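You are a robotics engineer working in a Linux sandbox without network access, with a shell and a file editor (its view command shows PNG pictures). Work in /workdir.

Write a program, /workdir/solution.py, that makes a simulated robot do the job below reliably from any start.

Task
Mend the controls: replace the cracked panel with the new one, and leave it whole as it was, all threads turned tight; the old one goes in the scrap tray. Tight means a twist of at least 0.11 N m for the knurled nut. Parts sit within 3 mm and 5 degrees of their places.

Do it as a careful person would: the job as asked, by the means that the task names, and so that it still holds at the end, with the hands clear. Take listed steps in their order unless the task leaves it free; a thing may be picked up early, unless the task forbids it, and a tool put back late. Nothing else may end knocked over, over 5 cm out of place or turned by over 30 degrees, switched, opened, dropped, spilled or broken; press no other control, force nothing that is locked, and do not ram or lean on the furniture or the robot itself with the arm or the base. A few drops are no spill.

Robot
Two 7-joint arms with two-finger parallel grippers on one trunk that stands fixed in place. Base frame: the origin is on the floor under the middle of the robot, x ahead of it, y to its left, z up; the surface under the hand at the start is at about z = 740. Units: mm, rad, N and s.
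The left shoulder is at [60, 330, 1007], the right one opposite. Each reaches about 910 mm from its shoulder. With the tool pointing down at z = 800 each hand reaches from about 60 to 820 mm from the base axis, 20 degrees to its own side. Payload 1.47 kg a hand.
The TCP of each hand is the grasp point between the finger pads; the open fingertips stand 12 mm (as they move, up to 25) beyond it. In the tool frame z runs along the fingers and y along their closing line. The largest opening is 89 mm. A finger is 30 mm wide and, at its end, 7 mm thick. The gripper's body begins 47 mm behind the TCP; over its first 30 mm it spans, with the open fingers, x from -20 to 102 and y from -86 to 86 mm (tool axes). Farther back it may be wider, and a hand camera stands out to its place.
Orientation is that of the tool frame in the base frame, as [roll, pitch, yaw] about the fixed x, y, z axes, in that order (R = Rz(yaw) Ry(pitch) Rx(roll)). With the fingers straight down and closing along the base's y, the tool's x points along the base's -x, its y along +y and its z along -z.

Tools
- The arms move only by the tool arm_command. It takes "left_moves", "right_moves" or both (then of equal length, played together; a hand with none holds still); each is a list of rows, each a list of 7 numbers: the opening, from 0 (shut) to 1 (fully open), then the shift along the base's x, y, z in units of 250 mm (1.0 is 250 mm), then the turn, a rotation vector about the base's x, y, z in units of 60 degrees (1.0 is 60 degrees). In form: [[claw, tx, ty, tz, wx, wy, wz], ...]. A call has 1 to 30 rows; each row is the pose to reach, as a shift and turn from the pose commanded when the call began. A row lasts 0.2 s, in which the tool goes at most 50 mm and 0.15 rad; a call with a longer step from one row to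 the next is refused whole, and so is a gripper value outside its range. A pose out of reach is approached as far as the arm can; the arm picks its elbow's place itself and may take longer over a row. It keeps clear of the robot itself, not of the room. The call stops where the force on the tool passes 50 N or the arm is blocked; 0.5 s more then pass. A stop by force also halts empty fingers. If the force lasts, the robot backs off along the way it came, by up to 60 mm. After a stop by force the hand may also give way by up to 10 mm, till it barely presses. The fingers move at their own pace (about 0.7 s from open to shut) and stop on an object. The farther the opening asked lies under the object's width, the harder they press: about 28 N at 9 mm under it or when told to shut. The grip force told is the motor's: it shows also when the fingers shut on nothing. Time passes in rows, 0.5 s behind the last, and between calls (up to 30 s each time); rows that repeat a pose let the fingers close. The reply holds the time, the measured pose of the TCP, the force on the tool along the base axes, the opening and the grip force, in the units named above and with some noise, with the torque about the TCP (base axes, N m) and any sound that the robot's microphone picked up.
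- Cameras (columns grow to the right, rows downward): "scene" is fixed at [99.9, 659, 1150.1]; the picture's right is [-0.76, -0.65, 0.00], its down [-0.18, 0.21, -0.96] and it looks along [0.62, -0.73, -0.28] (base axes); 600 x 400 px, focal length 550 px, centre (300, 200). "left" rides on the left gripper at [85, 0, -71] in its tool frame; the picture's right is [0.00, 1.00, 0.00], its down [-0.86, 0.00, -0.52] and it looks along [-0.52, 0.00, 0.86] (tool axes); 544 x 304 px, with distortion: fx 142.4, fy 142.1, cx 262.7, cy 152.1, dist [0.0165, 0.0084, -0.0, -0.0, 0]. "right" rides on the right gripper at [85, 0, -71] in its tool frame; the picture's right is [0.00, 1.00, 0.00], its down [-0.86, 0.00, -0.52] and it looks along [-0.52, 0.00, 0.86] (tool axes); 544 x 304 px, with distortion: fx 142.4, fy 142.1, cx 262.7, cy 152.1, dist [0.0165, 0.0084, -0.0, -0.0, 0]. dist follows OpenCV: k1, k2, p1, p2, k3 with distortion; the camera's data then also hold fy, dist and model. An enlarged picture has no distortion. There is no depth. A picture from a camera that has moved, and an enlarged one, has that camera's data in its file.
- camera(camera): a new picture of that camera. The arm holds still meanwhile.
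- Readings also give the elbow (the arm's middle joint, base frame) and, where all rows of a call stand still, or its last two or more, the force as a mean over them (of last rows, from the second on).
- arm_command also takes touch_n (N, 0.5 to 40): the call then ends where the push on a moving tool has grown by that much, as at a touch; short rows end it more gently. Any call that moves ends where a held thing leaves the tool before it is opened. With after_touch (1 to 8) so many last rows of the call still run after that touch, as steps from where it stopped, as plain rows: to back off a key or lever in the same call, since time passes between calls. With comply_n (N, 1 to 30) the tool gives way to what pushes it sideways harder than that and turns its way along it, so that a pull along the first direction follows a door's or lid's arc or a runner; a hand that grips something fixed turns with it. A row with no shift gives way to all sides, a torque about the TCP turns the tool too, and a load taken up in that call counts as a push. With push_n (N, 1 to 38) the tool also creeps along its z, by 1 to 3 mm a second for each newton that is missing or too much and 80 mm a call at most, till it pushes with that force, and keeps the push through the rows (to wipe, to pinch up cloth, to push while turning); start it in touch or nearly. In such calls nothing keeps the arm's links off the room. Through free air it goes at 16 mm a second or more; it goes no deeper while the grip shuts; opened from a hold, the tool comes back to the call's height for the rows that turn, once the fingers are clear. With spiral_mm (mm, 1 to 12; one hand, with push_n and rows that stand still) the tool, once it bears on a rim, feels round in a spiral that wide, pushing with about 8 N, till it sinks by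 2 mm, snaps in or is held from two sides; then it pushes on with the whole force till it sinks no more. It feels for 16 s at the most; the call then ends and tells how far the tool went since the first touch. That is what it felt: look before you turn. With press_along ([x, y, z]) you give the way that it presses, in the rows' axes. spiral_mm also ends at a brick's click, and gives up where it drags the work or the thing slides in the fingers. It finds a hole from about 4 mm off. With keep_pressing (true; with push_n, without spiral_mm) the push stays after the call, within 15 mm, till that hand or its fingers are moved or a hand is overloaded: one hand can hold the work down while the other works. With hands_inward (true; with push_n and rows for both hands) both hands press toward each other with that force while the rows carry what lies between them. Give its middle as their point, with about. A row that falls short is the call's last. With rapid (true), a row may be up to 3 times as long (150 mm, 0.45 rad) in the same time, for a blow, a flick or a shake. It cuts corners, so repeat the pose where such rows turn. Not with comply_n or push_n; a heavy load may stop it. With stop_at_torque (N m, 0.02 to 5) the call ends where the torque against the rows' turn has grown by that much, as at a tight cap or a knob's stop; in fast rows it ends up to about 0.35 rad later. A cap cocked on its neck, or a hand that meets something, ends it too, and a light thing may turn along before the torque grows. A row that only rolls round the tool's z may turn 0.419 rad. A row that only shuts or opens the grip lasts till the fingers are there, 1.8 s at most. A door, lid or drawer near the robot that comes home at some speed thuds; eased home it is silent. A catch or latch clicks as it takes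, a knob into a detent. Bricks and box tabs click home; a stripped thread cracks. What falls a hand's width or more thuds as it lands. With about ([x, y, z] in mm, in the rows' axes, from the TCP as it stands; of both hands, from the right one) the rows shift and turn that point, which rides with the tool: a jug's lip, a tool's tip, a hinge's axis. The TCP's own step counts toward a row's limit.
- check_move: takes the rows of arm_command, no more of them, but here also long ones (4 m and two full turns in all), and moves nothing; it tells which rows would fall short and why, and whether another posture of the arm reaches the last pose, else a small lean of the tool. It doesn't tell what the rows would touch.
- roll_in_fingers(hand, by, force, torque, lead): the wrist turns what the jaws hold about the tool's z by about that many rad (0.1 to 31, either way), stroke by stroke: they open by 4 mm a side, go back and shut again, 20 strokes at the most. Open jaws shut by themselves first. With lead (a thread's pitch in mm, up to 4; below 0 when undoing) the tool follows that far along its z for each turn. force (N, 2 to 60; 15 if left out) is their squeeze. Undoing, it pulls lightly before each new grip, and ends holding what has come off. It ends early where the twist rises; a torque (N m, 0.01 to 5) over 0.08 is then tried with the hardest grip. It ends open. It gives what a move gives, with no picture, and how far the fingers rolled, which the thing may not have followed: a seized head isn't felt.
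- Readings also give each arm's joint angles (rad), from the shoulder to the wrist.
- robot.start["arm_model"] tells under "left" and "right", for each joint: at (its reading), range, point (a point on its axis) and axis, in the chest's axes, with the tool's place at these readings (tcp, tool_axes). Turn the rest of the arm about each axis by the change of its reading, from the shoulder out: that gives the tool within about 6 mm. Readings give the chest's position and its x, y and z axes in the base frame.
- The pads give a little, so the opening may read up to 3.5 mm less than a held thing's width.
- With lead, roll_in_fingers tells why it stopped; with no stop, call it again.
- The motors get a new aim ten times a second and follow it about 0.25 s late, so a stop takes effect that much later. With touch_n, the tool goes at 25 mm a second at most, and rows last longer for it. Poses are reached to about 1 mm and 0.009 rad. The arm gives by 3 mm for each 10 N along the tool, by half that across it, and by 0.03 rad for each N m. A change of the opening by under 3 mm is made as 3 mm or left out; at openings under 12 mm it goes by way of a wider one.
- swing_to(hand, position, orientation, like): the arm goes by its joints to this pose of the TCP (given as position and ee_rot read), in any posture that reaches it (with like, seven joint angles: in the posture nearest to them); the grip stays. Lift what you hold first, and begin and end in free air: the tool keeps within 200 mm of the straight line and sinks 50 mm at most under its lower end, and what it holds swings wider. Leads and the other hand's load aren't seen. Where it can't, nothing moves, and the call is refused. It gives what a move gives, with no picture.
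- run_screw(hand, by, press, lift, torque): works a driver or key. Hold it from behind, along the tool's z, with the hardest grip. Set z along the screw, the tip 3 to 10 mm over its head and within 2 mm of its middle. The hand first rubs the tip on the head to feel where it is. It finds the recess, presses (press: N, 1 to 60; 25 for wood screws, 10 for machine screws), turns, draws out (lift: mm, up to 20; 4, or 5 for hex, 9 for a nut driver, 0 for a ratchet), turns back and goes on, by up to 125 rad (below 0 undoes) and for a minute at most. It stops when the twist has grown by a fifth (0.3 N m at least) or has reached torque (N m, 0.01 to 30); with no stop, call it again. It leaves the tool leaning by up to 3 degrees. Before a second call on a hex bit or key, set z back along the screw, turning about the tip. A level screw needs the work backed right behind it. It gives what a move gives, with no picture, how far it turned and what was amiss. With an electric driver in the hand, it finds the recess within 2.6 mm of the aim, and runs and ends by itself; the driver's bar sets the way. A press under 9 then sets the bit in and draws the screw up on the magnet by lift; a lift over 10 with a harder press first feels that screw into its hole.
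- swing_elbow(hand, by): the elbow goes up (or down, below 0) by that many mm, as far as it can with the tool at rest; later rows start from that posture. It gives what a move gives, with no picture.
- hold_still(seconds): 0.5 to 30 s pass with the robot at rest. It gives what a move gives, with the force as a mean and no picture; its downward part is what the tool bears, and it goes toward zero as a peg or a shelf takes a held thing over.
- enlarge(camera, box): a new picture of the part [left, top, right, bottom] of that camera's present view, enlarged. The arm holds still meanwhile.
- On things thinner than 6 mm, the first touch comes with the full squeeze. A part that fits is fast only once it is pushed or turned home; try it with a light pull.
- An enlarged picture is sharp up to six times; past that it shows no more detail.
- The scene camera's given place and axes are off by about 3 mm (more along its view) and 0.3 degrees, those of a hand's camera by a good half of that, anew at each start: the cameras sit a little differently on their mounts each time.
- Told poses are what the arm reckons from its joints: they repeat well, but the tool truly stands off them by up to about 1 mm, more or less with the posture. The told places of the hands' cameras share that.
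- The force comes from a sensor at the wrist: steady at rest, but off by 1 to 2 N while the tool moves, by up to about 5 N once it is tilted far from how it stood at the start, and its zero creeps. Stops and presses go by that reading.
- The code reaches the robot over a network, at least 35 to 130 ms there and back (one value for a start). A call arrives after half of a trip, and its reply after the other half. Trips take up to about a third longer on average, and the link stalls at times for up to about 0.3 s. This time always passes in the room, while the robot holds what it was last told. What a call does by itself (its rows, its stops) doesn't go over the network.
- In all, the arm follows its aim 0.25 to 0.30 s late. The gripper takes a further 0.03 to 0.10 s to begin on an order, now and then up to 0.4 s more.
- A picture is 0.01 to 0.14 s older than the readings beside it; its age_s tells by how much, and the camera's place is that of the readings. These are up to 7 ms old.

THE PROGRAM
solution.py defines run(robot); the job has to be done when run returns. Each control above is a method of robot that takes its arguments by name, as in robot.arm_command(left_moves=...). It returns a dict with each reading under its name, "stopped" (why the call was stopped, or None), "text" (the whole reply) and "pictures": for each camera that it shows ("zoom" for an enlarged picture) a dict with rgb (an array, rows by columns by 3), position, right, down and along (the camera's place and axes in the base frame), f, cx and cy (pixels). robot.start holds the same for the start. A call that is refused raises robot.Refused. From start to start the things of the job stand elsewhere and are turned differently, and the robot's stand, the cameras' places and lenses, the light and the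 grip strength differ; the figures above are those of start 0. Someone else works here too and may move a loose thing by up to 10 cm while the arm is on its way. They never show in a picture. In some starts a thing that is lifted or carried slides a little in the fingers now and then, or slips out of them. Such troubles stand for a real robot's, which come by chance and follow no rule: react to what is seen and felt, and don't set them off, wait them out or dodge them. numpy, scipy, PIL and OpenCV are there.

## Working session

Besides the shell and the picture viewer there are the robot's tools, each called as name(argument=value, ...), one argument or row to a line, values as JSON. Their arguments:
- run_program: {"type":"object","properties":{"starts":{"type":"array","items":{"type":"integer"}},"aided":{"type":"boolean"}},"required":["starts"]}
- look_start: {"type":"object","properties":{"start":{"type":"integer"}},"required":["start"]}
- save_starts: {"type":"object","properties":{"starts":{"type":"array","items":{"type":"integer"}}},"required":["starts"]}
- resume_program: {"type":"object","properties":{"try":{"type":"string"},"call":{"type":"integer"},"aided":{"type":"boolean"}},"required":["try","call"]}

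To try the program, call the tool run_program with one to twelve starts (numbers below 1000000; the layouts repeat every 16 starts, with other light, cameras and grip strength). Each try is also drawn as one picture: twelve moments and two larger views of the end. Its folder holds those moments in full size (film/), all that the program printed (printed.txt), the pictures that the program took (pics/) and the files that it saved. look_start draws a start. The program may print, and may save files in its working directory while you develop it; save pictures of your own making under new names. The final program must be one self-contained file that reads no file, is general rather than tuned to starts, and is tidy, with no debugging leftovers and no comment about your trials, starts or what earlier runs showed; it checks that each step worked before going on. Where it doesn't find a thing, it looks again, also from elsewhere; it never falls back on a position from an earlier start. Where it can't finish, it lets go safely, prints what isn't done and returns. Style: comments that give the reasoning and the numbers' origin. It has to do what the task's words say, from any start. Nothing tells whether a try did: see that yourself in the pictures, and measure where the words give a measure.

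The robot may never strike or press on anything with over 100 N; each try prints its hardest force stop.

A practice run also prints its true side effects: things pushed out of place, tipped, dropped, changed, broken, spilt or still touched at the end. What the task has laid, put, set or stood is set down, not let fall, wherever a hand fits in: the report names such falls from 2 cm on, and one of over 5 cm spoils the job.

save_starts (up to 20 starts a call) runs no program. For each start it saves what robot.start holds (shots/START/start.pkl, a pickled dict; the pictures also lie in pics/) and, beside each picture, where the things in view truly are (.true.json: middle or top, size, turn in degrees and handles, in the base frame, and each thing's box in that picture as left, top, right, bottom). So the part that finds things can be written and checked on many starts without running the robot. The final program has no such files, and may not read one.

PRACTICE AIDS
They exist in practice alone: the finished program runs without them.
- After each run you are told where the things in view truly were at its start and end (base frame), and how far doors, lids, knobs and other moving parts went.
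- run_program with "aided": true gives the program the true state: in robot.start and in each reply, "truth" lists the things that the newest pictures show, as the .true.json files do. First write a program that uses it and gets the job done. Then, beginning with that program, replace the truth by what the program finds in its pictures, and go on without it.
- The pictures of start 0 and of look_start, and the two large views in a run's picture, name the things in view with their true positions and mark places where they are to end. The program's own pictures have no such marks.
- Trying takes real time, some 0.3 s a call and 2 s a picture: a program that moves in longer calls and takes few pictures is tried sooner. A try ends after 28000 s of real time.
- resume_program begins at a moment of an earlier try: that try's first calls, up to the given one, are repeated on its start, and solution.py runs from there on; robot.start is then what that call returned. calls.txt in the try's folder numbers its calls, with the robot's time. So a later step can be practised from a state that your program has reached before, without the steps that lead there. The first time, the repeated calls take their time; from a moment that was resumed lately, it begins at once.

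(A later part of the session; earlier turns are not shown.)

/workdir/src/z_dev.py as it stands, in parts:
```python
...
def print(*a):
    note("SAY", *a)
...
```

run_program(
  starts=[3000,3001,3002,3003,3004,3005,3006,3007,3008,3009,3010,3011],
)

```text
start 3000: the program ran to its end; ended at 2037 s after 541 calls; force stops 0; side effects: none; picture: runs/040_start3000/film.png
truly, at the start (base frame, mm): new panel middle [655.0, -119.0, 754.0], turned 6.0 degrees; knurled nut middle [571.0, 101.0, 791.0], turned -90.0 degrees; switch tip middle [571.0, 101.0, 806.0], turned -90.0 degrees; knurled nut middle [578.0, 51.0, 791.0], turned -90.0 degrees; black knob middle [578.0, 51.0, 805.0], turned -90.0 degrees; knurled nut middle [587.0, -8.0, 791.0], turned -90.0 degrees; black knob middle [587.0, -8.0, 805.0], turned -90.0 degrees; cracked panel middle [579.0, 45.0, 784.0], turned -82.0 degrees; scrap tray top [643.0, -235.0, 744.0], turned -90.0 degrees; guitar body middle [672.0, 132.0, 774.0], turned -90.0 degrees; scrap tray middle [643.0, -235.0, 752.0], turned -90.0 degrees; panel rest middle [655.0, -119.0, 745.0], turned 6.0 degrees; gold pole piece middle [569.0, 452.0, 759.0], turned -90.0 degrees; gold pole piece middle [605.0, 452.0, 759.0], turned -90.0 degrees; silver pole piece middle [569.0, 488.0, 759.0], turned -90.0 degrees; gold pole piece middle [641.0, 452.0, 759.0], turned -90.0 degrees
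truly, at the end (base frame, mm): new panel middle [578.0, 43.0, 784.0], turned -81.0 degrees; knurled nut middle [570.0, 98.0, 791.0], turned -121.0 degrees; switch tip middle [570.0, 98.0, 806.0], turned -92.0 degrees; knurled nut middle [578.0, 49.0, 791.0], turned -120.0 degrees; black knob middle [578.0, 49.0, 805.0], turned -103.0 degrees; knurled nut middle [586.0, -11.0, 791.0], turned -119.0 degrees; black knob middle [586.0, -11.0, 805.0], turned -58.0 degrees; cracked panel middle [644.0, -235.0, 748.0], turned 180.0 degrees; scrap tray top [643.0, -235.0, 744.0], turned -90.0 degrees; silver pole piece middle [569.0, 488.0, 759.0], turned -90.0 degrees; gold pole piece middle [569.0, 452.0, 759.0], turned -90.0 degrees; silver pole piece middle [605.0, 488.0, 759.0], turned -90.0 degrees; gold pole piece middle [605.0, 452.0, 759.0], turned -90.0 degrees; pole holder middle [623.0, 470.0, 747.0], turned 0.0 degrees; silver pole piece middle [641.0, 488.0, 759.0], turned -90.0 degrees; gold pole piece middle [641.0, 452.0, 759.0], turned -90.0 degrees
Once more, as the knob slipped out of the fingers.
Once more, as the knob has shifted in the fingers.
The new panel is on, its nuts are tight, the caps are home and the old panel is in the tray.

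start 3001: the program ran to its end; ended at 1901 s after 480 calls; force stops 0; side effects: none; picture: runs/040_start3001/film.png
truly, at the start (base frame, mm): new panel middle [696.0, -80.0, 754.0], turned 13.0 degrees; knurled nut middle [571.0, 151.0, 791.0], turned -90.0 degrees; switch tip middle [571.0, 151.0, 806.0], turned -90.0 degrees; knurled nut middle [578.0, 101.0, 791.0], turned -90.0 degrees; black knob middle [578.0, 101.0, 805.0], turned -90.0 degrees; knurled nut middle [586.0, 42.0, 791.0], turned -90.0 degrees; black knob middle [586.0, 42.0, 805.0], turned -90.0 degrees; cracked panel middle [579.0, 95.0, 784.0], turned -82.0 degrees; scrap tray top [643.0, -185.0, 744.0], turned -90.0 degrees; guitar body middle [672.0, 182.0, 774.0], turned -90.0 degrees; scrap tray middle [643.0, -185.0, 752.0], turned -90.0 degrees; gold pole piece middle [569.0, 502.0, 759.0], turned -90.0 degrees; gold pole piece middle [605.0, 502.0, 759.0], turned -90.0 degrees; silver pole piece middle [569.0, 538.0, 759.0], turned -90.0 degrees; gold pole piece middle [641.0, 502.0, 759.0], turned -90.0 degrees; silver pole piece middle [605.0, 538.0, 759.0], turned -90.0 degrees
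truly, at the end (base frame, mm): new panel middle [576.0, 99.0, 784.0], turned -83.0 degrees; knurled nut middle [569.0, 154.0, 791.0], turned -120.0 degrees; switch tip middle [569.0, 154.0, 806.0], turned -91.0 degrees; knurled nut middle [575.0, 104.0, 791.0], turned -120.0 degrees; black knob middle [575.0, 104.0, 805.0], turned -93.0 degrees; knurled nut middle [583.0, 45.0, 791.0], turned -120.0 degrees; black knob middle [583.0, 45.0, 805.0], turned -97.0 degrees; cracked panel middle [645.0, -187.0, 748.0], turned 180.0 degrees; scrap tray top [643.0, -185.0, 744.0], turned -90.0 degrees; pole holder middle [623.0, 520.0, 747.0], turned 0.0 degrees; gold pole piece middle [641.0, 502.0, 759.0], turned -90.0 degrees
The new panel is on, its nuts are tight, the caps are home and the old panel is in the tray.

start 3002: the program ran to its end; ended at 1974 s after 490 calls; force stops 0; side effects: none; picture: runs/040_start3002/film.png
truly, at the start (base frame, mm): new panel middle [605.0, -66.0, 754.0], turned 0.0 degrees; knurled nut middle [521.0, 151.0, 791.0], turned -90.0 degrees; switch tip middle [521.0, 151.0, 806.0], turned -90.0 degrees; knurled nut middle [528.0, 101.0, 791.0], turned -90.0 degrees; black knob middle [528.0, 101.0, 805.0], turned -90.0 degrees; knurled nut middle [536.0, 42.0, 791.0], turned -90.0 degrees; black knob middle [536.0, 42.0, 805.0], turned -90.0 degrees; cracked panel middle [529.0, 95.0, 784.0], turned -82.0 degrees; scrap tray top [593.0, -185.0, 744.0], turned -90.0 degrees; scrap tray middle [593.0, -185.0, 752.0], turned -90.0 degrees; panel rest middle [605.0, -66.0, 745.0], turned 0.0 degrees; guitar body middle [622.0, 182.0, 774.0], turned -90.0 degrees; gold pole piece middle [519.0, 502.0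, 759.0], turned -90.0 degrees; gold pole piece middle [555.0, 502.0, 759.0], turned -90.0 degrees; gold pole piece middle [591.0, 502.0, 759.0], turned -90.0 degrees; silver pole piece middle [519.0, 538.0, 759.0], turned -90.0 degrees
truly, at the end (base frame, mm): new panel middle [527.0, 96.0, 784.0], turned -82.0 degrees; knurled nut middle [519.0, 152.0, 791.0], turned -121.0 degrees; switch tip middle [520.0, 152.0, 806.0], turned -93.0 degrees; knurled nut middle [526.0, 103.0, 791.0], turned -119.0 degrees; black knob middle [526.0, 103.0, 805.0], turned -104.0 degrees; knurled nut middle [534.0, 43.0, 791.0], turned -119.0 degrees; black knob middle [534.0, 43.0, 805.0], turned -104.0 degrees; cracked panel middle [594.0, -185.0, 748.0], turned -180.0 degrees; scrap tray top [593.0, -185.0, 744.0], turned -90.0 degrees; pole holder middle [573.0, 520.0, 747.0], turned 0.0 degrees; gold pole piece middle [627.0, 502.0, 759.0], turned -90.0 degrees
The new panel is on, its nuts are tight, the caps are home and the old panel is in the tray.

start 3003: the program ran to its end; ended at 1965 s after 489 calls; force stops 0; side effects: none; picture: runs/040_start3003/film.png
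truly, at the start (base frame, mm): new panel middle [677.0, -82.0, 754.0], turned 0.0 degrees; switch tip middle [571.0, 151.0, 806.0], turned -90.0 degrees; knurled nut middle [578.0, 101.0, 791.0], turned -90.0 degrees; black knob middle [578.0, 101.0, 805.0], turned -90.0 degrees; knurled nut middle [586.0, 42.0, 791.0], turned -90.0 degrees; black knob middle [586.0, 42.0, 805.0], turned -90.0 degrees; cracked panel middle [579.0, 95.0, 784.0], turned -82.0 degrees; scrap tray top [643.0, -185.0, 744.0], turned -90.0 degrees; guitar body middle [672.0, 182.0, 774.0], turned -90.0 degrees; scrap tray middle [643.0, -185.0, 752.0], turned -90.0 degrees; gold pole piece middle [569.0, 502.0, 759.0], turned -90.0 degrees
truly, at the end (base frame, mm): new panel middle [573.0, 103.0, 784.0], turned -83.0 degrees; knurled nut middle [568.0, 158.0, 791.0], turned -122.0 degrees; switch tip middle [568.0, 158.0, 806.0], turned -92.0 degrees; knurled nut middle [573.0, 108.0, 791.0], turned -121.0 degrees; black knob middle [573.0, 108.0, 805.0], turned -93.0 degrees; knurled nut middle [580.0, 48.0, 791.0], turned -120.0 degrees; black knob middle [580.0, 48.0, 805.0], turned -92.0 degrees; cracked panel middle [641.0, -184.0, 748.0], turned 180.0 degrees; scrap tray top [643.0, -185.0, 744.0], turned -90.0 degrees; pole holder middle [623.0, 520.0, 747.0], turned 0.0 degrees
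The new panel is on, its nuts are tight, the caps are home and the old panel is in the tray.

start 3004: the program ran to its end; ended at 1982 s after 491 calls; force stops 0; side effects: none; picture: runs/040_start3004/film.png
truly, at the start (base frame, mm): new panel middle [628.0, -125.0, 754.0], turned -13.0 degrees; knurled nut middle [571.0, 101.0, 791.0], turned -90.0 degrees; switch tip middle [571.0, 101.0, 806.0], turned -90.0 degrees; black knob middle [578.0, 51.0, 805.0], turned -90.0 degrees; black knob middle [587.0, -8.0, 805.0], turned -90.0 degrees; cracked panel middle [579.0, 45.0, 784.0], turned -82.0 degrees; scrap tray top [643.0, -235.0, 744.0], turned -90.0 degrees; guitar body middle [672.0, 132.0, 774.0], turned -90.0 degrees; scrap tray middle [643.0, -235.0, 752.0], turned -90.0 degrees; panel rest middle [628.0, -125.0, 745.0], turned -13.0 degrees; gold pole piece middle [569.0, 452.0, 759.0], turned -90.0 degrees; gold pole piece middle [605.0, 452.0, 759.0], turned -90.0 degrees
truly, at the end (base frame, mm): new panel middle [579.0, 46.0, 784.0], turned -81.0 degrees; knurled nut middle [571.0, 102.0, 791.0], turned -121.0 degrees; switch tip middle [571.0, 102.0, 806.0], turned -93.0 degrees; knurled nut middle [578.0, 52.0, 791.0], turned -120.0 degrees; black knob middle [578.0, 52.0, 805.0], turned -104.0 degrees; knurled nut middle [586.0, -7.0, 791.0], turned -120.0 degrees; black knob middle [586.0, -7.0, 805.0], turned -103.0 degrees; cracked panel middle [642.0, -236.0, 748.0], turned -180.0 degrees; scrap tray top [643.0, -235.0, 744.0], turned -90.0 degrees; pole holder middle [623.0, 470.0, 747.0], turned 0.0 degrees
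The new panel is on, its nuts are tight, the caps are home and the old panel is in the tray.

start 3005: the program ran to its end; ended at 2076 s after 537 calls; force stops 0; side effects: none; picture: runs/040_start3005/film.png
truly, at the start (base frame, mm): new panel middle [692.0, -25.0, 754.0], turned -11.0 degrees; knurled nut middle [621.0, 200.0, 791.0], turned -90.0 degrees; switch tip middle [621.0, 200.0, 806.0], turned -90.0 degrees; knurled nut middle [628.0, 151.0, 791.0], turned -90.0 degrees; black knob middle [628.0, 151.0, 805.0], turned -90.0 degrees; knurled nut middle [637.0, 92.0, 791.0], turned -90.0 degrees; black knob middle [637.0, 92.0, 805.0], turned -90.0 degrees; cracked panel middle [629.0, 145.0, 784.0], turned -82.0 degrees; scrap tray top [693.0, -135.0, 744.0], turned -90.0 degrees; scrap tray middle [693.0, -135.0, 752.0], turned -90.0 degrees; panel rest middle [692.0, -25.0, 745.0], turned -11.0 degrees; guitar body middle [722.0, 231.0, 774.0], turned -90.0 degrees; gold pole piece middle [619.0, 552.0, 759.0], turned -90.0 degrees; gold pole piece middle [655.0, 552.0, 759.0], turned -90.0 degrees; silver pole piece middle [619.0, 588.0, 759.0], turned -90.0 degrees; gold pole piece middle [691.0, 552.0, 759.0], turned -90.0 degrees
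truly, at the end (base frame, mm): new panel middle [630.0, 146.0, 784.0], turned -82.0 degrees; knurled nut middle [623.0, 201.0, 791.0], turned -120.0 degrees; switch tip middle [623.0, 201.0, 806.0], turned -91.0 degrees; knurled nut middle [630.0, 152.0, 791.0], turned -135.0 degrees; black knob middle [630.0, 152.0, 805.0], turned -93.0 degrees; knurled nut middle [639.0, 92.0, 791.0], turned -165.0 degrees; black knob middle [639.0, 92.0, 805.0], turned -92.0 degrees; cracked panel middle [693.0, -135.0, 748.0], turned -180.0 degrees; scrap tray top [693.0, -135.0, 744.0], turned -90.0 degrees; gold pole piece middle [619.0, 552.0, 759.0], turned -90.0 degrees; silver pole piece middle [619.0, 588.0, 759.0], turned -90.0 degrees
Once more, as the jaws lost the nut.
Once more, as the jaws lost the nut.
Once more, as the new panel has shifted in the fingers.
The new panel is on, its nuts are tight, the caps are home and the old panel is in the tray.

start 3006: the program ran to its end; ended at 2059 s after 539 calls; force stops 0; side effects: none; picture: runs/040_start3006/film.png
truly, at the start (base frame, mm): new panel middle [551.0, -67.0, 754.0], turned -7.0 degrees; knurled nut middle [521.0, 151.0, 791.0], turned -90.0 degrees; switch tip middle [521.0, 151.0, 806.0], turned -90.0 degrees; knurled nut middle [528.0, 101.0, 791.0], turned -90.0 degrees; black knob middle [528.0, 101.0, 805.0], turned -90.0 degrees; knurled nut middle [536.0, 42.0, 791.0], turned -90.0 degrees; black knob middle [536.0, 42.0, 805.0], turned -90.0 degrees; cracked panel middle [529.0, 95.0, 784.0], turned -82.0 degrees; scrap tray top [593.0, -185.0, 744.0], turned -90.0 degrees; scrap tray middle [593.0, -185.0, 752.0], turned -90.0 degrees; panel rest middle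 [551.0, -67.0, 745.0], turned -7.0 degrees; guitar body middle [622.0, 182.0, 774.0], turned -90.0 degrees; gold pole piece middle [519.0, 502.0, 759.0], turned -90.0 degrees; gold pole piece middle [555.0, 502.0, 759.0], turned -90.0 degrees; gold pole piece middle [591.0, 502.0, 759.0], turned -90.0 degrees; silver pole piece middle [519.0, 538.0, 759.0], turned -90.0 degrees
truly, at the end (base frame, mm): new panel middle [525.0, 103.0, 784.0], turned -83.0 degrees; knurled nut middle [518.0, 159.0, 791.0], turned -122.0 degrees; switch tip middle [519.0, 159.0, 806.0], turned -98.0 degrees; knurled nut middle [524.0, 109.0, 791.0], turned -121.0 degrees; black knob middle [524.0, 109.0, 805.0], turned -105.0 degrees; knurled nut middle [531.0, 49.0, 791.0], turned -120.0 degrees; black knob middle [531.0, 49.0, 805.0], turned -105.0 degrees; cracked panel middle [593.0, -184.0, 748.0], turned 180.0 degrees; scrap tray top [593.0, -185.0, 744.0], turned -90.0 degrees; gold pole piece middle [519.0, 502.0, 759.0], turned -90.0 degrees; silver pole piece middle [519.0, 538.0, 759.0], turned -90.0 degrees; gold pole piece middle [555.0, 502.0, 759.0], turned -90.0 degrees; silver pole piece middle [555.0, 538.0, 759.0], turned -90.0 degrees; pole holder middle [573.0, 520.0, 747.0], turned 0.0 degrees; gold pole piece middle [591.0, 502.0, 759.0], turned -90.0 degrees; silver pole piece middle [591.0, 538.0, 759.0], turned -90.0 degrees
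Once more, as the switch tip slipped out of the fingers.
Once more, as the nut slipped out of the fingers.
The new panel is on, its nuts are tight, the caps are home and the old panel is in the tray.

start 3007: the program ran to its end; ended at 2018 s after 530 calls; force stops 0; side effects: none; picture: runs/040_start3007/film.png
truly, at the start (base frame, mm): new panel middle [524.0, -140.0, 754.0], turned 5.0 degrees; knurled nut middle [521.0, 101.0, 791.0], turned -90.0 degrees; switch tip middle [521.0, 101.0, 806.0], turned -90.0 degrees; knurled nut middle [528.0, 51.0, 791.0], turned -90.0 degrees; black knob middle [528.0, 51.0, 805.0], turned -90.0 degrees; knurled nut middle [537.0, -8.0, 791.0], turned -90.0 degrees; black knob middle [537.0, -8.0, 805.0], turned -90.0 degrees; cracked panel middle [529.0, 45.0, 784.0], turned -82.0 degrees; scrap tray top [593.0, -235.0, 744.0], turned -90.0 degrees; guitar body middle [622.0, 132.0, 774.0], turned -90.0 degrees; gold pole piece middle [519.0, 452.0, 759.0], turned -90.0 degrees; panel rest middle [524.0, -140.0, 745.0], turned 5.0 degrees; gold pole piece middle [555.0, 452.0, 759.0], turned -90.0 degrees; gold pole piece middle [591.0, 452.0, 759.0], turned -90.0 degrees; silver pole piece middle [519.0, 488.0, 759.0], turned -90.0 degrees; silver pole piece middle [555.0, 488.0, 759.0], turned -90.0 degrees
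truly, at the end (base frame, mm): new panel middle [527.0, 48.0, 784.0], turned -82.0 degrees; knurled nut middle [520.0, 104.0, 791.0], turned -122.0 degrees; switch tip middle [520.0, 104.0, 806.0], turned -94.0 degrees; knurled nut middle [526.0, 54.0, 791.0], turned -120.0 degrees; black knob middle [526.0, 54.0, 805.0], turned -104.0 degrees; knurled nut middle [534.0, -5.0, 791.0], turned -121.0 degrees; black knob middle [534.0, -5.0, 805.0], turned -106.0 degrees; cracked panel middle [592.0, -234.0, 748.0], turned -180.0 degrees; scrap tray top [593.0, -235.0, 744.0], turned -90.0 degrees; silver pole piece middle [519.0, 488.0, 759.0], turned -90.0 degrees; gold pole piece middle [519.0, 452.0, 759.0], turned -90.0 degrees; silver pole piece middle [555.0, 488.0, 759.0], turned -90.0 degrees; gold pole piece middle [555.0, 452.0, 759.0], turned -90.0 degrees; pole holder middle [573.0, 470.0, 747.0], turned 0.0 degrees; silver pole piece middle [591.0, 488.0, 759.0], turned -90.0 degrees; gold pole piece middle [591.0, 452.0, 759.0], turned -90.0 degrees
Once more, as the jaws did not get the nut.
Once more, as the nut has shifted in the fingers.
The new panel is on, its nuts are tight, the caps are home and the old panel is in the tray.

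start 3008: the program ran to its end; ended at 1962 s after 489 calls; force stops 0; side effects: none; picture: runs/040_start3008/film.png
truly, at the start (base frame, mm): new panel middle [618.0, -87.0, 754.0], turned -9.0 degrees; knurled nut middle [571.0, 151.0, 791.0], turned -90.0 degrees; switch tip middle [571.0, 151.0, 806.0], turned -90.0 degrees; knurled nut middle [578.0, 101.0, 791.0], turned -90.0 degrees; black knob middle [578.0, 101.0, 805.0], turned -90.0 degrees; black knob middle [586.0, 42.0, 805.0], turned -90.0 degrees; cracked panel middle [579.0, 95.0, 784.0], turned -82.0 degrees; scrap tray top [643.0, -185.0, 744.0], turned -90.0 degrees; guitar body middle [672.0, 182.0, 774.0], turned -90.0 degrees; scrap tray middle [643.0, -185.0, 752.0], turned -90.0 degrees; panel rest middle [618.0, -87.0, 745.0], turned -9.0 degrees; gold pole piece middle [569.0, 502.0, 759.0], turned -90.0 degrees; gold pole piece middle [605.0, 502.0, 759.0], turned -90.0 degrees; gold pole piece middle [641.0, 502.0, 759.0], turned -90.0 degrees; silver pole piece middle [569.0, 538.0, 759.0], turned -90.0 degrees; pole holder middle [623.0, 520.0, 747.0], turned 0.0 degrees
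truly, at the end (base frame, mm): new panel middle [576.0, 99.0, 784.0], turned -82.0 degrees; knurled nut middle [568.0, 154.0, 791.0], turned -118.0 degrees; switch tip middle [569.0, 154.0, 806.0], turned -102.0 degrees; knurled nut middle [575.0, 104.0, 791.0], turned -118.0 degrees; black knob middle [575.0, 104.0, 805.0], turned -103.0 degrees; knurled nut middle [583.0, 45.0, 791.0], turned -118.0 degrees; black knob middle [583.0, 45.0, 805.0], turned -99.0 degrees; cracked panel middle [642.0, -185.0, 748.0], turned -180.0 degrees; scrap tray top [643.0, -185.0, 744.0], turned -90.0 degrees; pole holder middle [623.0, 520.0, 747.0], turned 0.0 degrees; gold pole piece middle [641.0, 502.0, 759.0], turned -90.0 degrees
The new panel is on, its nuts are tight, the caps are home and the old panel is in the tray.

start 3009: the program ran to its end; ended at 1911 s after 473 calls; force stops 0; side effects: none; picture: runs/040_start3009/film.png
truly, at the start (base frame, mm): new panel middle [590.0, -62.0, 754.0], turned -1.0 degrees; knurled nut middle [571.0, 150.0, 791.0], turned -90.0 degrees; switch tip middle [571.0, 150.0, 806.0], turned -90.0 degrees; knurled nut middle [578.0, 101.0, 791.0], turned -90.0 degrees; black knob middle [578.0, 101.0, 805.0], turned -90.0 degrees; knurled nut middle [587.0, 42.0, 791.0], turned -90.0 degrees; black knob middle [587.0, 42.0, 805.0], turned -90.0 degrees; cracked panel middle [579.0, 95.0, 784.0], turned -82.0 degrees; scrap tray top [643.0, -185.0, 744.0], turned -90.0 degrees; guitar body middle [672.0, 181.0, 774.0], turned -90.0 degrees; panel rest middle [590.0, -62.0, 745.0], turned -1.0 degrees; scrap tray middle [643.0, -185.0, 752.0], turned -90.0 degrees
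truly, at the end (base frame, mm): new panel middle [576.0, 100.0, 784.0], turned -83.0 degrees; knurled nut middle [569.0, 156.0, 791.0], turned -121.0 degrees; switch tip middle [569.0, 156.0, 806.0], turned -91.0 degrees; knurled nut middle [575.0, 107.0, 791.0], turned -122.0 degrees; black knob middle [575.0, 107.0, 805.0], turned -106.0 degrees; knurled nut middle [582.0, 47.0, 791.0], turned -120.0 degrees; black knob middle [582.0, 47.0, 805.0], turned -92.0 degrees; cracked panel middle [639.0, -185.0, 748.0], turned -180.0 degrees; scrap tray top [643.0, -185.0, 744.0], turned -90.0 degrees; gold pole piece middle [569.0, 502.0, 759.0], turned -90.0 degrees; silver pole piece middle [569.0, 538.0, 759.0], turned -90.0 degrees; gold pole piece middle [605.0, 502.0, 759.0], turned -90.0 degrees; silver pole piece middle [605.0, 538.0, 759.0], turned -90.0 degrees; pole holder middle [623.0, 520.0, 747.0], turned 0.0 degrees; gold pole piece middle [641.0, 502.0, 759.0], turned -90.0 degrees
The new panel is on, its nuts are tight, the caps are home and the old panel is in the tray.

start 3010: the program ran to its end; ended at 1988 s after 504 calls; force stops 0; side effects: none; picture: runs/040_start3010/film.png
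truly, at the start (base frame, mm): new panel middle [542.0, -113.0, 754.0], turned -4.0 degrees; knurled nut middle [521.0, 101.0, 791.0], turned -90.0 degrees; switch tip middle [521.0, 101.0, 806.0], turned -90.0 degrees; knurled nut middle [528.0, 51.0, 791.0], turned -90.0 degrees; black knob middle [528.0, 51.0, 805.0], turned -90.0 degrees; knurled nut middle [537.0, -8.0, 791.0], turned -90.0 degrees; black knob middle [537.0, -8.0, 805.0], turned -90.0 degrees; cracked panel middle [529.0, 45.0, 784.0], turned -82.0 degrees; scrap tray top [593.0, -235.0, 744.0], turned -90.0 degrees; panel rest middle [542.0, -113.0, 745.0], turned -4.0 degrees; scrap tray middle [593.0, -235.0, 752.0], turned -90.0 degrees; guitar body middle [622.0, 132.0, 774.0], turned -90.0 degrees
truly, at the end (base frame, mm): new panel middle [528.0, 43.0, 784.0], turned -81.0 degrees; knurled nut middle [521.0, 99.0, 791.0], turned -121.0 degrees; switch tip middle [521.0, 99.0, 806.0], turned -94.0 degrees; knurled nut middle [528.0, 50.0, 791.0], turned -119.0 degrees; black knob middle [528.0, 50.0, 805.0], turned -103.0 degrees; knurled nut middle [537.0, -10.0, 791.0], turned -120.0 degrees; black knob middle [537.0, -10.0, 805.0], turned -103.0 degrees; cracked panel middle [594.0, -235.0, 748.0], turned -180.0 degrees; scrap tray top [593.0, -235.0, 744.0], turned -90.0 degrees; silver pole piece middle [519.0, 488.0, 759.0], turned -90.0 degrees; gold pole piece middle [519.0, 452.0, 759.0], turned -90.0 degrees; silver pole piece middle [555.0, 488.0, 759.0], turned -90.0 degrees; gold pole piece middle [555.0, 452.0, 759.0], turned -90.0 degrees; pole holder middle [573.0, 470.0, 747.0], turned 0.0 degrees; silver pole piece middle [591.0, 488.0, 759.0], turned -90.0 degrees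; gold pole piece middle [591.0, 452.0, 759.0], turned -90.0 degrees
The new panel is on, its nuts are tight, the caps are home and the old panel is in the tray.

start 3011: the program ran to its end; ended at 1968 s after 504 calls; force stops 0; side effects: none; picture: runs/040_start3011/film.png
truly, at the start (base frame, mm): new panel middle [579.0, -22.0, 754.0], turned 4.0 degrees; knurled nut middle [571.0, 200.0, 791.0], turned -90.0 degrees; switch tip middle [571.0, 200.0, 806.0], turned -90.0 degrees; knurled nut middle [578.0, 151.0, 791.0], turned -90.0 degrees; black knob middle [578.0, 151.0, 805.0], turned -90.0 degrees; knurled nut middle [587.0, 92.0, 791.0], turned -90.0 degrees; black knob middle [587.0, 92.0, 805.0], turned -90.0 degrees; cracked panel middle [579.0, 145.0, 784.0], turned -82.0 degrees; scrap tray top [643.0, -135.0, 744.0], turned -90.0 degrees; panel rest middle [579.0, -22.0, 745.0], turned 4.0 degrees; scrap tray middle [643.0, -135.0, 752.0], turned -90.0 degrees; guitar body middle [672.0, 231.0, 774.0], turned -90.0 degrees
truly, at the end (base frame, mm): new panel middle [575.0, 151.0, 784.0], turned -82.0 degrees; knurled nut middle [569.0, 206.0, 791.0], turned -122.0 degrees; switch tip middle [569.0, 206.0, 806.0], turned -93.0 degrees; knurled nut middle [575.0, 156.0, 791.0], turned -120.0 degrees; black knob middle [575.0, 156.0, 805.0], turned -104.0 degrees; knurled nut middle [582.0, 96.0, 791.0], turned -120.0 degrees; black knob middle [582.0, 96.0, 805.0], turned -104.0 degrees; cracked panel middle [643.0, -135.0, 748.0], turned 180.0 degrees; scrap tray top [643.0, -135.0, 744.0], turned -90.0 degrees; gold pole piece middle [569.0, 552.0, 759.0], turned -90.0 degrees; silver pole piece middle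 [569.0, 588.0, 759.0], turned -90.0 degrees; gold pole piece middle [605.0, 552.0, 759.0], turned -90.0 degrees; silver pole piece middle [605.0, 588.0, 759.0], turned -90.0 degrees
The new panel is on, its nuts are tight, the caps are home and the old panel is in the tray.
```

```bash
cd /workdir; grep -n roll runs/040_start3005/calls.txt | awk '{printf "%s@%s ", $1, $2} END {print ""}' | sed 's/[0-9]*://g'; echo; grep roll runs/040_start3001/calls.txt | awk '{printf "%s@%s ", $1, $2} END {print ""}'; cat t_tq.py | head -40; ls runs | grep 030; cat runs/030*/solution.py | head -70; cat runs/030*/printed.txt | cut -c1-250
```

```text
92@212.4 102@276.2 104@327.4 106@379.0 109@390.4 123@456.7 133@520.8 135@570.8 137@621.9 139@645.1 160@734.3 162@784.9 164@835.5 169@890.6 171@900.8 309@1225.3 313@1265.9 315@1304.2 318@1343.3 326@1370.3 327@1388.5 348@1455.4 351@1494.8 353@1533.5 360@1579.3 362@1599.1 365@1615.2 387@1683.7 389@1722.0 393@1761.8 401@1808.7 407@1834.1 410@1850.3 

95@211.7 98@263.7 99@312.6 102@363.9 103@372.2 118@450.8 121@501.6 129@559.5 132@610.4 133@618.5 147@696.1 150@747.3 153@799.0 156@850.0 161@864.0 261@1103.8 262@1140.0 265@1178.3 272@1222.7 275@1236.6 276@1247.6 301@1320.4 302@1356.4 305@1395.0 306@1431.2 307@1442.1 310@1455.8 340@1535.7 342@1573.6 346@1613.7 349@1652.6 352@1666.8 353@1685.9 
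import sys,glob,pickle,numpy as np
np.set_printoptions(precision=1,suppress=True)
first=True
for d in sorted(glob.glob(f'runs/{sys.argv[1]}'),key=lambda s:int(s.split('start')[1])):
    try: log=pickle.load(open(d+'/log.pkl','rb'))['log']
    except Exception as e: continue
    out=[]
    for e in log:
        if e.get('call')!='roll_in_fingers' or e['opts']['by']<0: continue
        r=e['reply']; P=np.array(r['left_position'])
        T=[t for t in r.get('truth',[]) if 'nut' in t['name'] and 'centre' in t and np.linalg.norm((t['centre']-P)[:2])<15]
        G=[t for t in r.get('truth',[]) if 'new panel' in t['name'] and 'centre' in t]
        if first and T: print(T[0]); print({k:v for k,v in r.items() if k!='truth'}); first=False
        st=(r['stopped'] or '')
        st='TQ' if 'rose to the torque' in st else st[:30]
        if T and T[0]['centre'][2]<791.7:
            out.append(f"#{e['n']} {e['opts']['by']:.0f}>{r['fingers rolled']:.1f} tq{e['opts']['torque']} z{T[0]['centre'][2]} y{T[0]['yaw']:.0f} p{G[0]['yaw'] if G else 0:.0f} {st}")
    print(d[5:]); print('  '+' | '.join(out))
030_start1009
import numpy as np
def show(tag, r):
    print(tag, r.get("stopped"), r.get("fingers rolled"), r.get("strokes"), r.get("left_position"), r.get("left_ee_rot"), r.get("left_force"), r.get("left_ft_torque"), r.get("left_finger_gap"))
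def nuts(robot):
    r = robot.camera(camera="left")
    print("   ", [(t["name"][:3], t["centre"], t["yaw"]) for t in r.get("truth", []) if "centre" in t and ("nut" in t["name"] or "new panel" in t["name"]) and t["centre"][2] > 770])
def run(robot):
    show("start", robot.start)
    nuts(robot)
    show("shut", robot.arm_command(left_moves=[[0, 0, 0, 0, 0, 0, 0]] * 4))
    for i in range(10):
        show("turn", robot.arm_command(left_moves=[[0, 0, 0, 0, 0, 0, -1.5 / 60]] + [[0, 0, 0, 0, 0, 0, -3 / 60]] * 4))
        nuts(robot)
    show("open", robot.arm_command(left_moves=[[0.3, 0, 0, 0, 0, 0, 0]] * 4))
    nuts(robot)
start the twist at the wrist rose to the torque asked for 0.017 2 [578.4, 102.9, 814.4] [-3.138, 0.0, -2.234] [0.1, 0.4, 0.4] [-0.08, 0.01, 0.0] 24.8
    [('new', [579.0, 97.0, 784.0], -81.0), ('knu', [578.0, 102.0, 791.0], -104.0), ('knu', [586.0, 43.0, 791.0], -122.0)]
shut None None None [578.4, 102.9, 814.4] [-3.138, 0.0, -2.234] [1.1, -0.2, 0.3] [-0.03, 0.02, 0.02] 15.8
turn None None None [578.7, 103.1, 814.4] [-3.138, 0.0, -2.281] [0.3, 0.6, 0.4] [-0.19, -0.07, 0.15] 15.8
    [('new', [579.0, 97.0, 784.0], -81.0), ('knu', [578.0, 102.0, 791.0], -104.0), ('knu', [586.0, 43.0, 791.0], -122.0)]
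turn None None None [578.6, 102.9, 814.4] [-3.138, 0.002, -2.335] [-0.4, 0.2, 0.5] [-0.09, -0.04, 0.15] 16.6
    [('new', [579.0, 97.0, 784.0], -81.0), ('knu', [578.0, 102.0, 791.0], -105.0), ('knu', [586.0, 43.0, 791.0], -122.0)]
turn None None None [578.8, 103.1, 814.4] [-3.138, 0.002, -2.382] [0.3, 0.6, 0.3] [-0.09, -0.03, 0.14] 16.6
    [('new', [579.0, 97.0, 784.0], -81.0), ('knu', [578.0, 102.0, 791.0], -105.0), ('knu', [586.0, 43.0, 791.0], -122.0)]
turn None None None [578.8, 103.1, 814.5] [-3.138, 0.002, -2.436] [0.6, 0.6, 0.4] [-0.07, 0.0, 0.12] 16.9
    [('new', [579.0, 97.0, 784.0], -81.0), ('knu', [578.0, 102.0, 791.0], -105.0), ('knu', [586.0, 43.0, 791.0], -122.0)]
turn None None None [578.6, 102.9, 814.5] [-3.138, 0.001, -2.489] [-0.3, 0.2, 0.6] [-0.08, 0.0, 0.11] 16.9
    [('new', [579.0, 97.0, 784.0], -81.0), ('knu', [578.0, 102.0, 791.0], -105.0), ('knu', [586.0, 43.0, 791.0], -122.0)]
turn None None None [578.7, 102.9, 814.5] [-3.138, 0.002, -2.541] [0.0, 0.2, 0.3] [-0.05, -0.02, 0.12] 16.9
    [('new', [579.0, 97.0, 784.0], -81.0), ('knu', [578.0, 102.0, 791.0], -106.0), ('knu', [586.0, 43.0, 791.0], -122.0)]
turn None None None [578.9, 103.0, 814.5] [-3.138, 0.004, -2.594] [0.6, 0.4, 0.3] [-0.09, -0.03, 0.12] 16.9
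    [('new', [579.0, 97.0, 784.0], -81.0), ('knu', [578.0, 102.0, 791.0], -106.0), ('knu', [586.0, 43.0, 791.0], -122.0)]
turn None None None [578.7, 102.7, 814.5] [-3.14, -0.002, -2.646] [0.0, 0.1, 0.5] [-0.08, -0.04, 0.04] 16.9
    [('new', [579.0, 97.0, 784.0], -81.0), ('knu', [578.0, 102.0, 791.0], -106.0), ('knu', [586.0, 43.0, 791.0], -122.0)]
turn None None None [578.6, 102.6, 814.5] [-3.14, -0.002, -2.702] [-0.5, 0.7, 0.6] [-0.13, -0.02, 0.07] 16.9
    [('new', [579.0, 97.0, 784.0], -81.0), ('knu', [578.0, 102.0, 791.0], -106.0), ('knu', [586.0, 43.0, 791.0], -122.0)]
turn None None None [578.8, 102.7, 814.5] [-3.14, 0.0, -2.756] [0.5, 0.3, 0.6] [-0.08, -0.01, 0.01] 16.9
    [('new', [579.0, 97.0, 784.0], -81.0), ('knu', [578.0, 102.0, 791.0], -106.0), ('knu', [586.0, 43.0, 791.0], -122.0)]
open None None None [578.2, 103.0, 814.2] [-3.14, 0.0, -2.756] [0.1, 0.5, 0.3] [-0.08, 0.02, 0.0] 26.6
    [('new', [579.0, 97.0, 784.0], -81.0), ('knu', [578.0, 102.0, 791.0], -106.0), ('knu', [586.0, 43.0, 791.0], -122.0)]
```

View /workdir/runs/040_start3005/film.png

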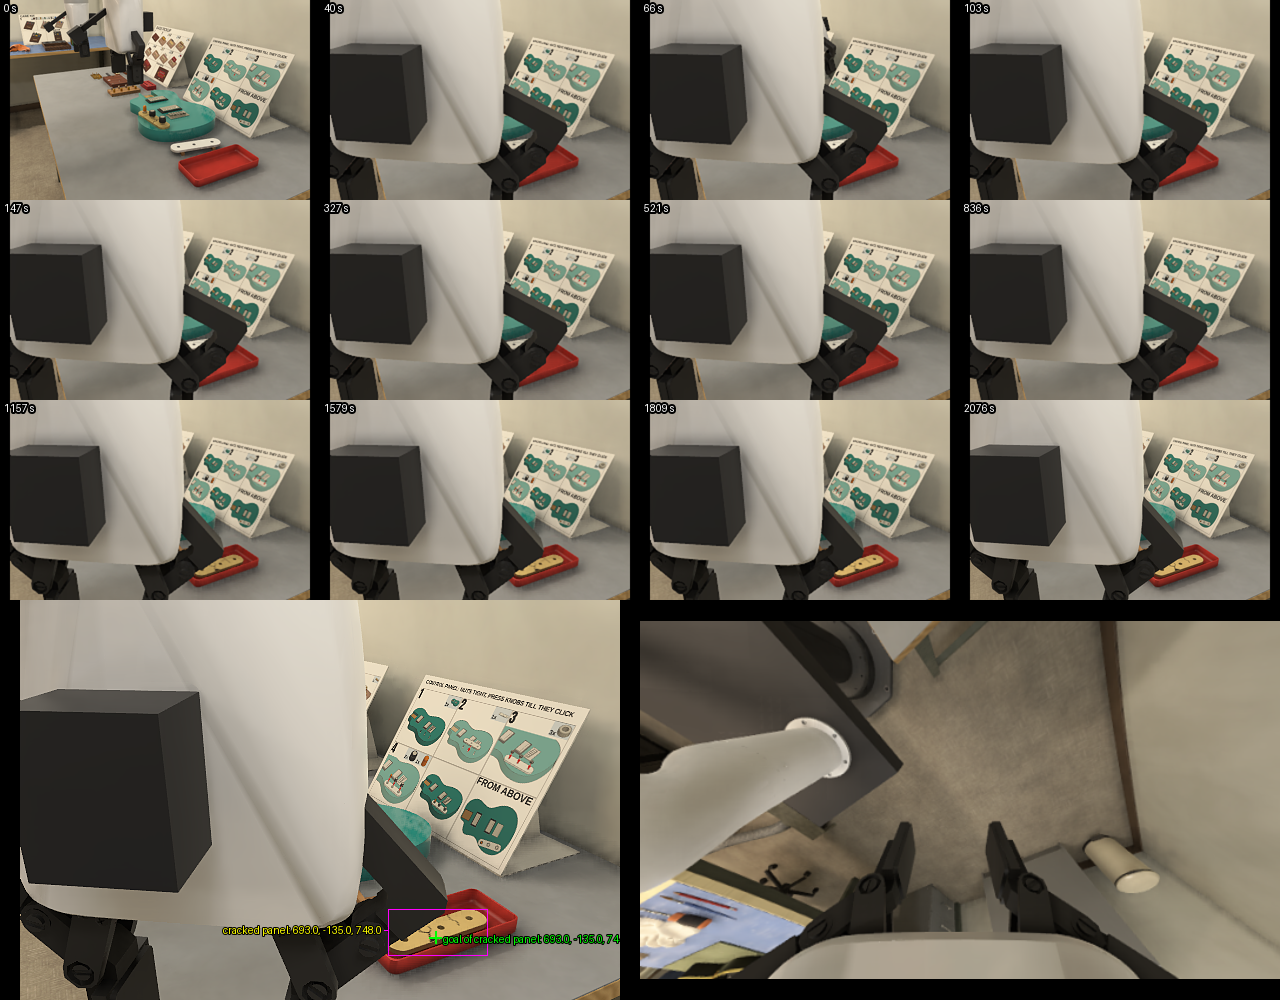

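```bash
cd /workdir && cat > solution.py <<'EOF'
def nut(robot):
    r = robot.camera(camera="left")
    return [(t["centre"][2], t["yaw"]) for t in r.get("truth", []) if "centre" in t and "nut" in t["name"] and t["centre"][2] > 770]
def run(robot):
    print(robot.start["stopped"], robot.start.get("fingers rolled"), robot.start["left_position"], nut(robot))
    r = robot.arm_command(left_moves=[[0, 0, 0, 0, 0, 0, 0]] * 4)
    print("shut", r["left_ft_torque"], r["left_finger_gap"])
    for sign, n in ((-1, 4), (1, 12)):
        for i in range(n):
            r = robot.arm_command(left_moves=[[0, 0, 0, 0, 0, 0, sign * 0.5 / 60]] + [[0, 0, 0, 0, 0, 0, sign * 1.0 / 60]] * 4)
            print(sign, round(r["left_ee_rot"][2], 3), r["left_ft_torque"][2], r["left_finger_gap"], nut(robot))
EOF
```

```text
(no output)
```

resume_program(
  try="040_start3005",
  call=327,
  aided=true,
)

```text
start 3005: the program ran to its end; ended at 1418 s after 34 calls; force stops 0; side effects: cp nut3 is still touched; picture: runs/041_start3005/film.png
truly, at the start (base frame, mm): new panel middle [692.0, -25.0, 754.0], turned -11.0 degrees; knurled nut middle [621.0, 200.0, 791.0], turned -90.0 degrees; switch tip middle [621.0, 200.0, 806.0], turned -90.0 degrees; knurled nut middle [628.0, 151.0, 791.0], turned -90.0 degrees; black knob middle [628.0, 151.0, 805.0], turned -90.0 degrees; knurled nut middle [637.0, 92.0, 791.0], turned -90.0 degrees; black knob middle [637.0, 92.0, 805.0], turned -90.0 degrees; cracked panel middle [629.0, 145.0, 784.0], turned -82.0 degrees; scrap tray top [693.0, -135.0, 744.0], turned -90.0 degrees; scrap tray middle [693.0, -135.0, 752.0], turned -90.0 degrees; panel rest middle [692.0, -25.0, 745.0], turned -11.0 degrees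; guitar body middle [722.0, 231.0, 774.0], turned -90.0 degrees; gold pole piece middle [619.0, 552.0, 759.0], turned -90.0 degrees; gold pole piece middle [655.0, 552.0, 759.0], turned -90.0 degrees; silver pole piece middle [619.0, 588.0, 759.0], turned -90.0 degrees; gold pole piece middle [691.0, 552.0, 759.0], turned -90.0 degrees
truly, at the end (base frame, mm): new panel middle [630.0, 147.0, 784.0], turned -82.0 degrees; knurled nut middle [435.0, 155.0, 743.0], turned -124.0 degrees; black knob middle [495.0, 134.0, 749.0], turned -90.0 degrees; knurled nut middle [638.0, 92.0, 791.0], turned -164.0 degrees; black knob middle [505.0, 69.0, 749.0], turned -90.0 degrees; cracked panel middle [693.0, -135.0, 748.0], turned -180.0 degrees; scrap tray top [693.0, -135.0, 744.0], turned -90.0 degrees; panel rest middle [692.0, -25.0, 745.0], turned -11.0 degrees; guitar body middle [724.0, 232.0, 774.0], turned -90.0 degrees; scrap tray middle [693.0, -135.0, 752.0], turned -90.0 degrees; control panel leaflet middle [980.0, 157.0, 873.0], turned -89.0 degrees
the twist at the wrist rose to the torque asked for 0.017 [638.8, 91.6, 814.1] [(791.0, -165.0)]
shut [-0.05, 0.05, 0.04] 16.8
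-1 -1.239 0.13 16.8 [(791.0, -165.0)]
-1 -1.255 0.14 16.8 [(791.0, -165.0)]
-1 -1.272 0.14 16.8 [(791.0, -165.0)]
-1 -1.288 0.15 16.8 [(791.0, -166.0)]
1 -1.278 -0.02 16.8 [(791.0, -165.0)]
1 -1.258 0.0 16.8 [(791.0, -165.0)]
1 -1.241 -0.03 16.8 [(791.0, -165.0)]
1 -1.225 -0.02 16.8 [(791.0, -165.0)]
1 -1.208 -0.01 16.8 [(791.0, -165.0)]
1 -1.189 0.01 16.8 [(791.0, -165.0)]
1 -1.169 -0.01 16.8 [(791.0, -165.0)]
1 -1.15 -0.02 16.8 [(791.0, -164.0)]
1 -1.14 0.0 16.8 [(791.0, -164.0)]
1 -1.117 0.01 16.8 [(791.0, -164.0)]
1 -1.101 0.03 16.8 [(791.0, -164.0)]
1 -1.081 0.02 16.5 [(791.0, -164.0)]
```

```bash
cd /workdir && cp old/solution_040.py solution.py && cat runs/041*/printed.txt
```

```text
the twist at the wrist rose to the torque asked for 0.017 [638.8, 91.6, 814.1] [(791.0, -165.0)]
shut [-0.05, 0.05, 0.04] 16.8
-1 -1.239 0.13 16.8 [(791.0, -165.0)]
-1 -1.255 0.14 16.8 [(791.0, -165.0)]
-1 -1.272 0.14 16.8 [(791.0, -165.0)]
-1 -1.288 0.15 16.8 [(791.0, -166.0)]
1 -1.278 -0.02 16.8 [(791.0, -165.0)]
1 -1.258 0.0 16.8 [(791.0, -165.0)]
1 -1.241 -0.03 16.8 [(791.0, -165.0)]
1 -1.225 -0.02 16.8 [(791.0, -165.0)]
1 -1.208 -0.01 16.8 [(791.0, -165.0)]
1 -1.189 0.01 16.8 [(791.0, -165.0)]
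1 -1.169 -0.01 16.8 [(791.0, -165.0)]
1 -1.15 -0.02 16.8 [(791.0, -164.0)]
1 -1.14 0.0 16.8 [(791.0, -164.0)]
1 -1.117 0.01 16.8 [(791.0, -164.0)]
1 -1.101 0.03 16.8 [(791.0, -164.0)]
1 -1.081 0.02 16.5 [(791.0, -164.0)]
```

```bash
cd /workdir && cmp solution.py old/solution_040.py && echo same
```

```text
same
```

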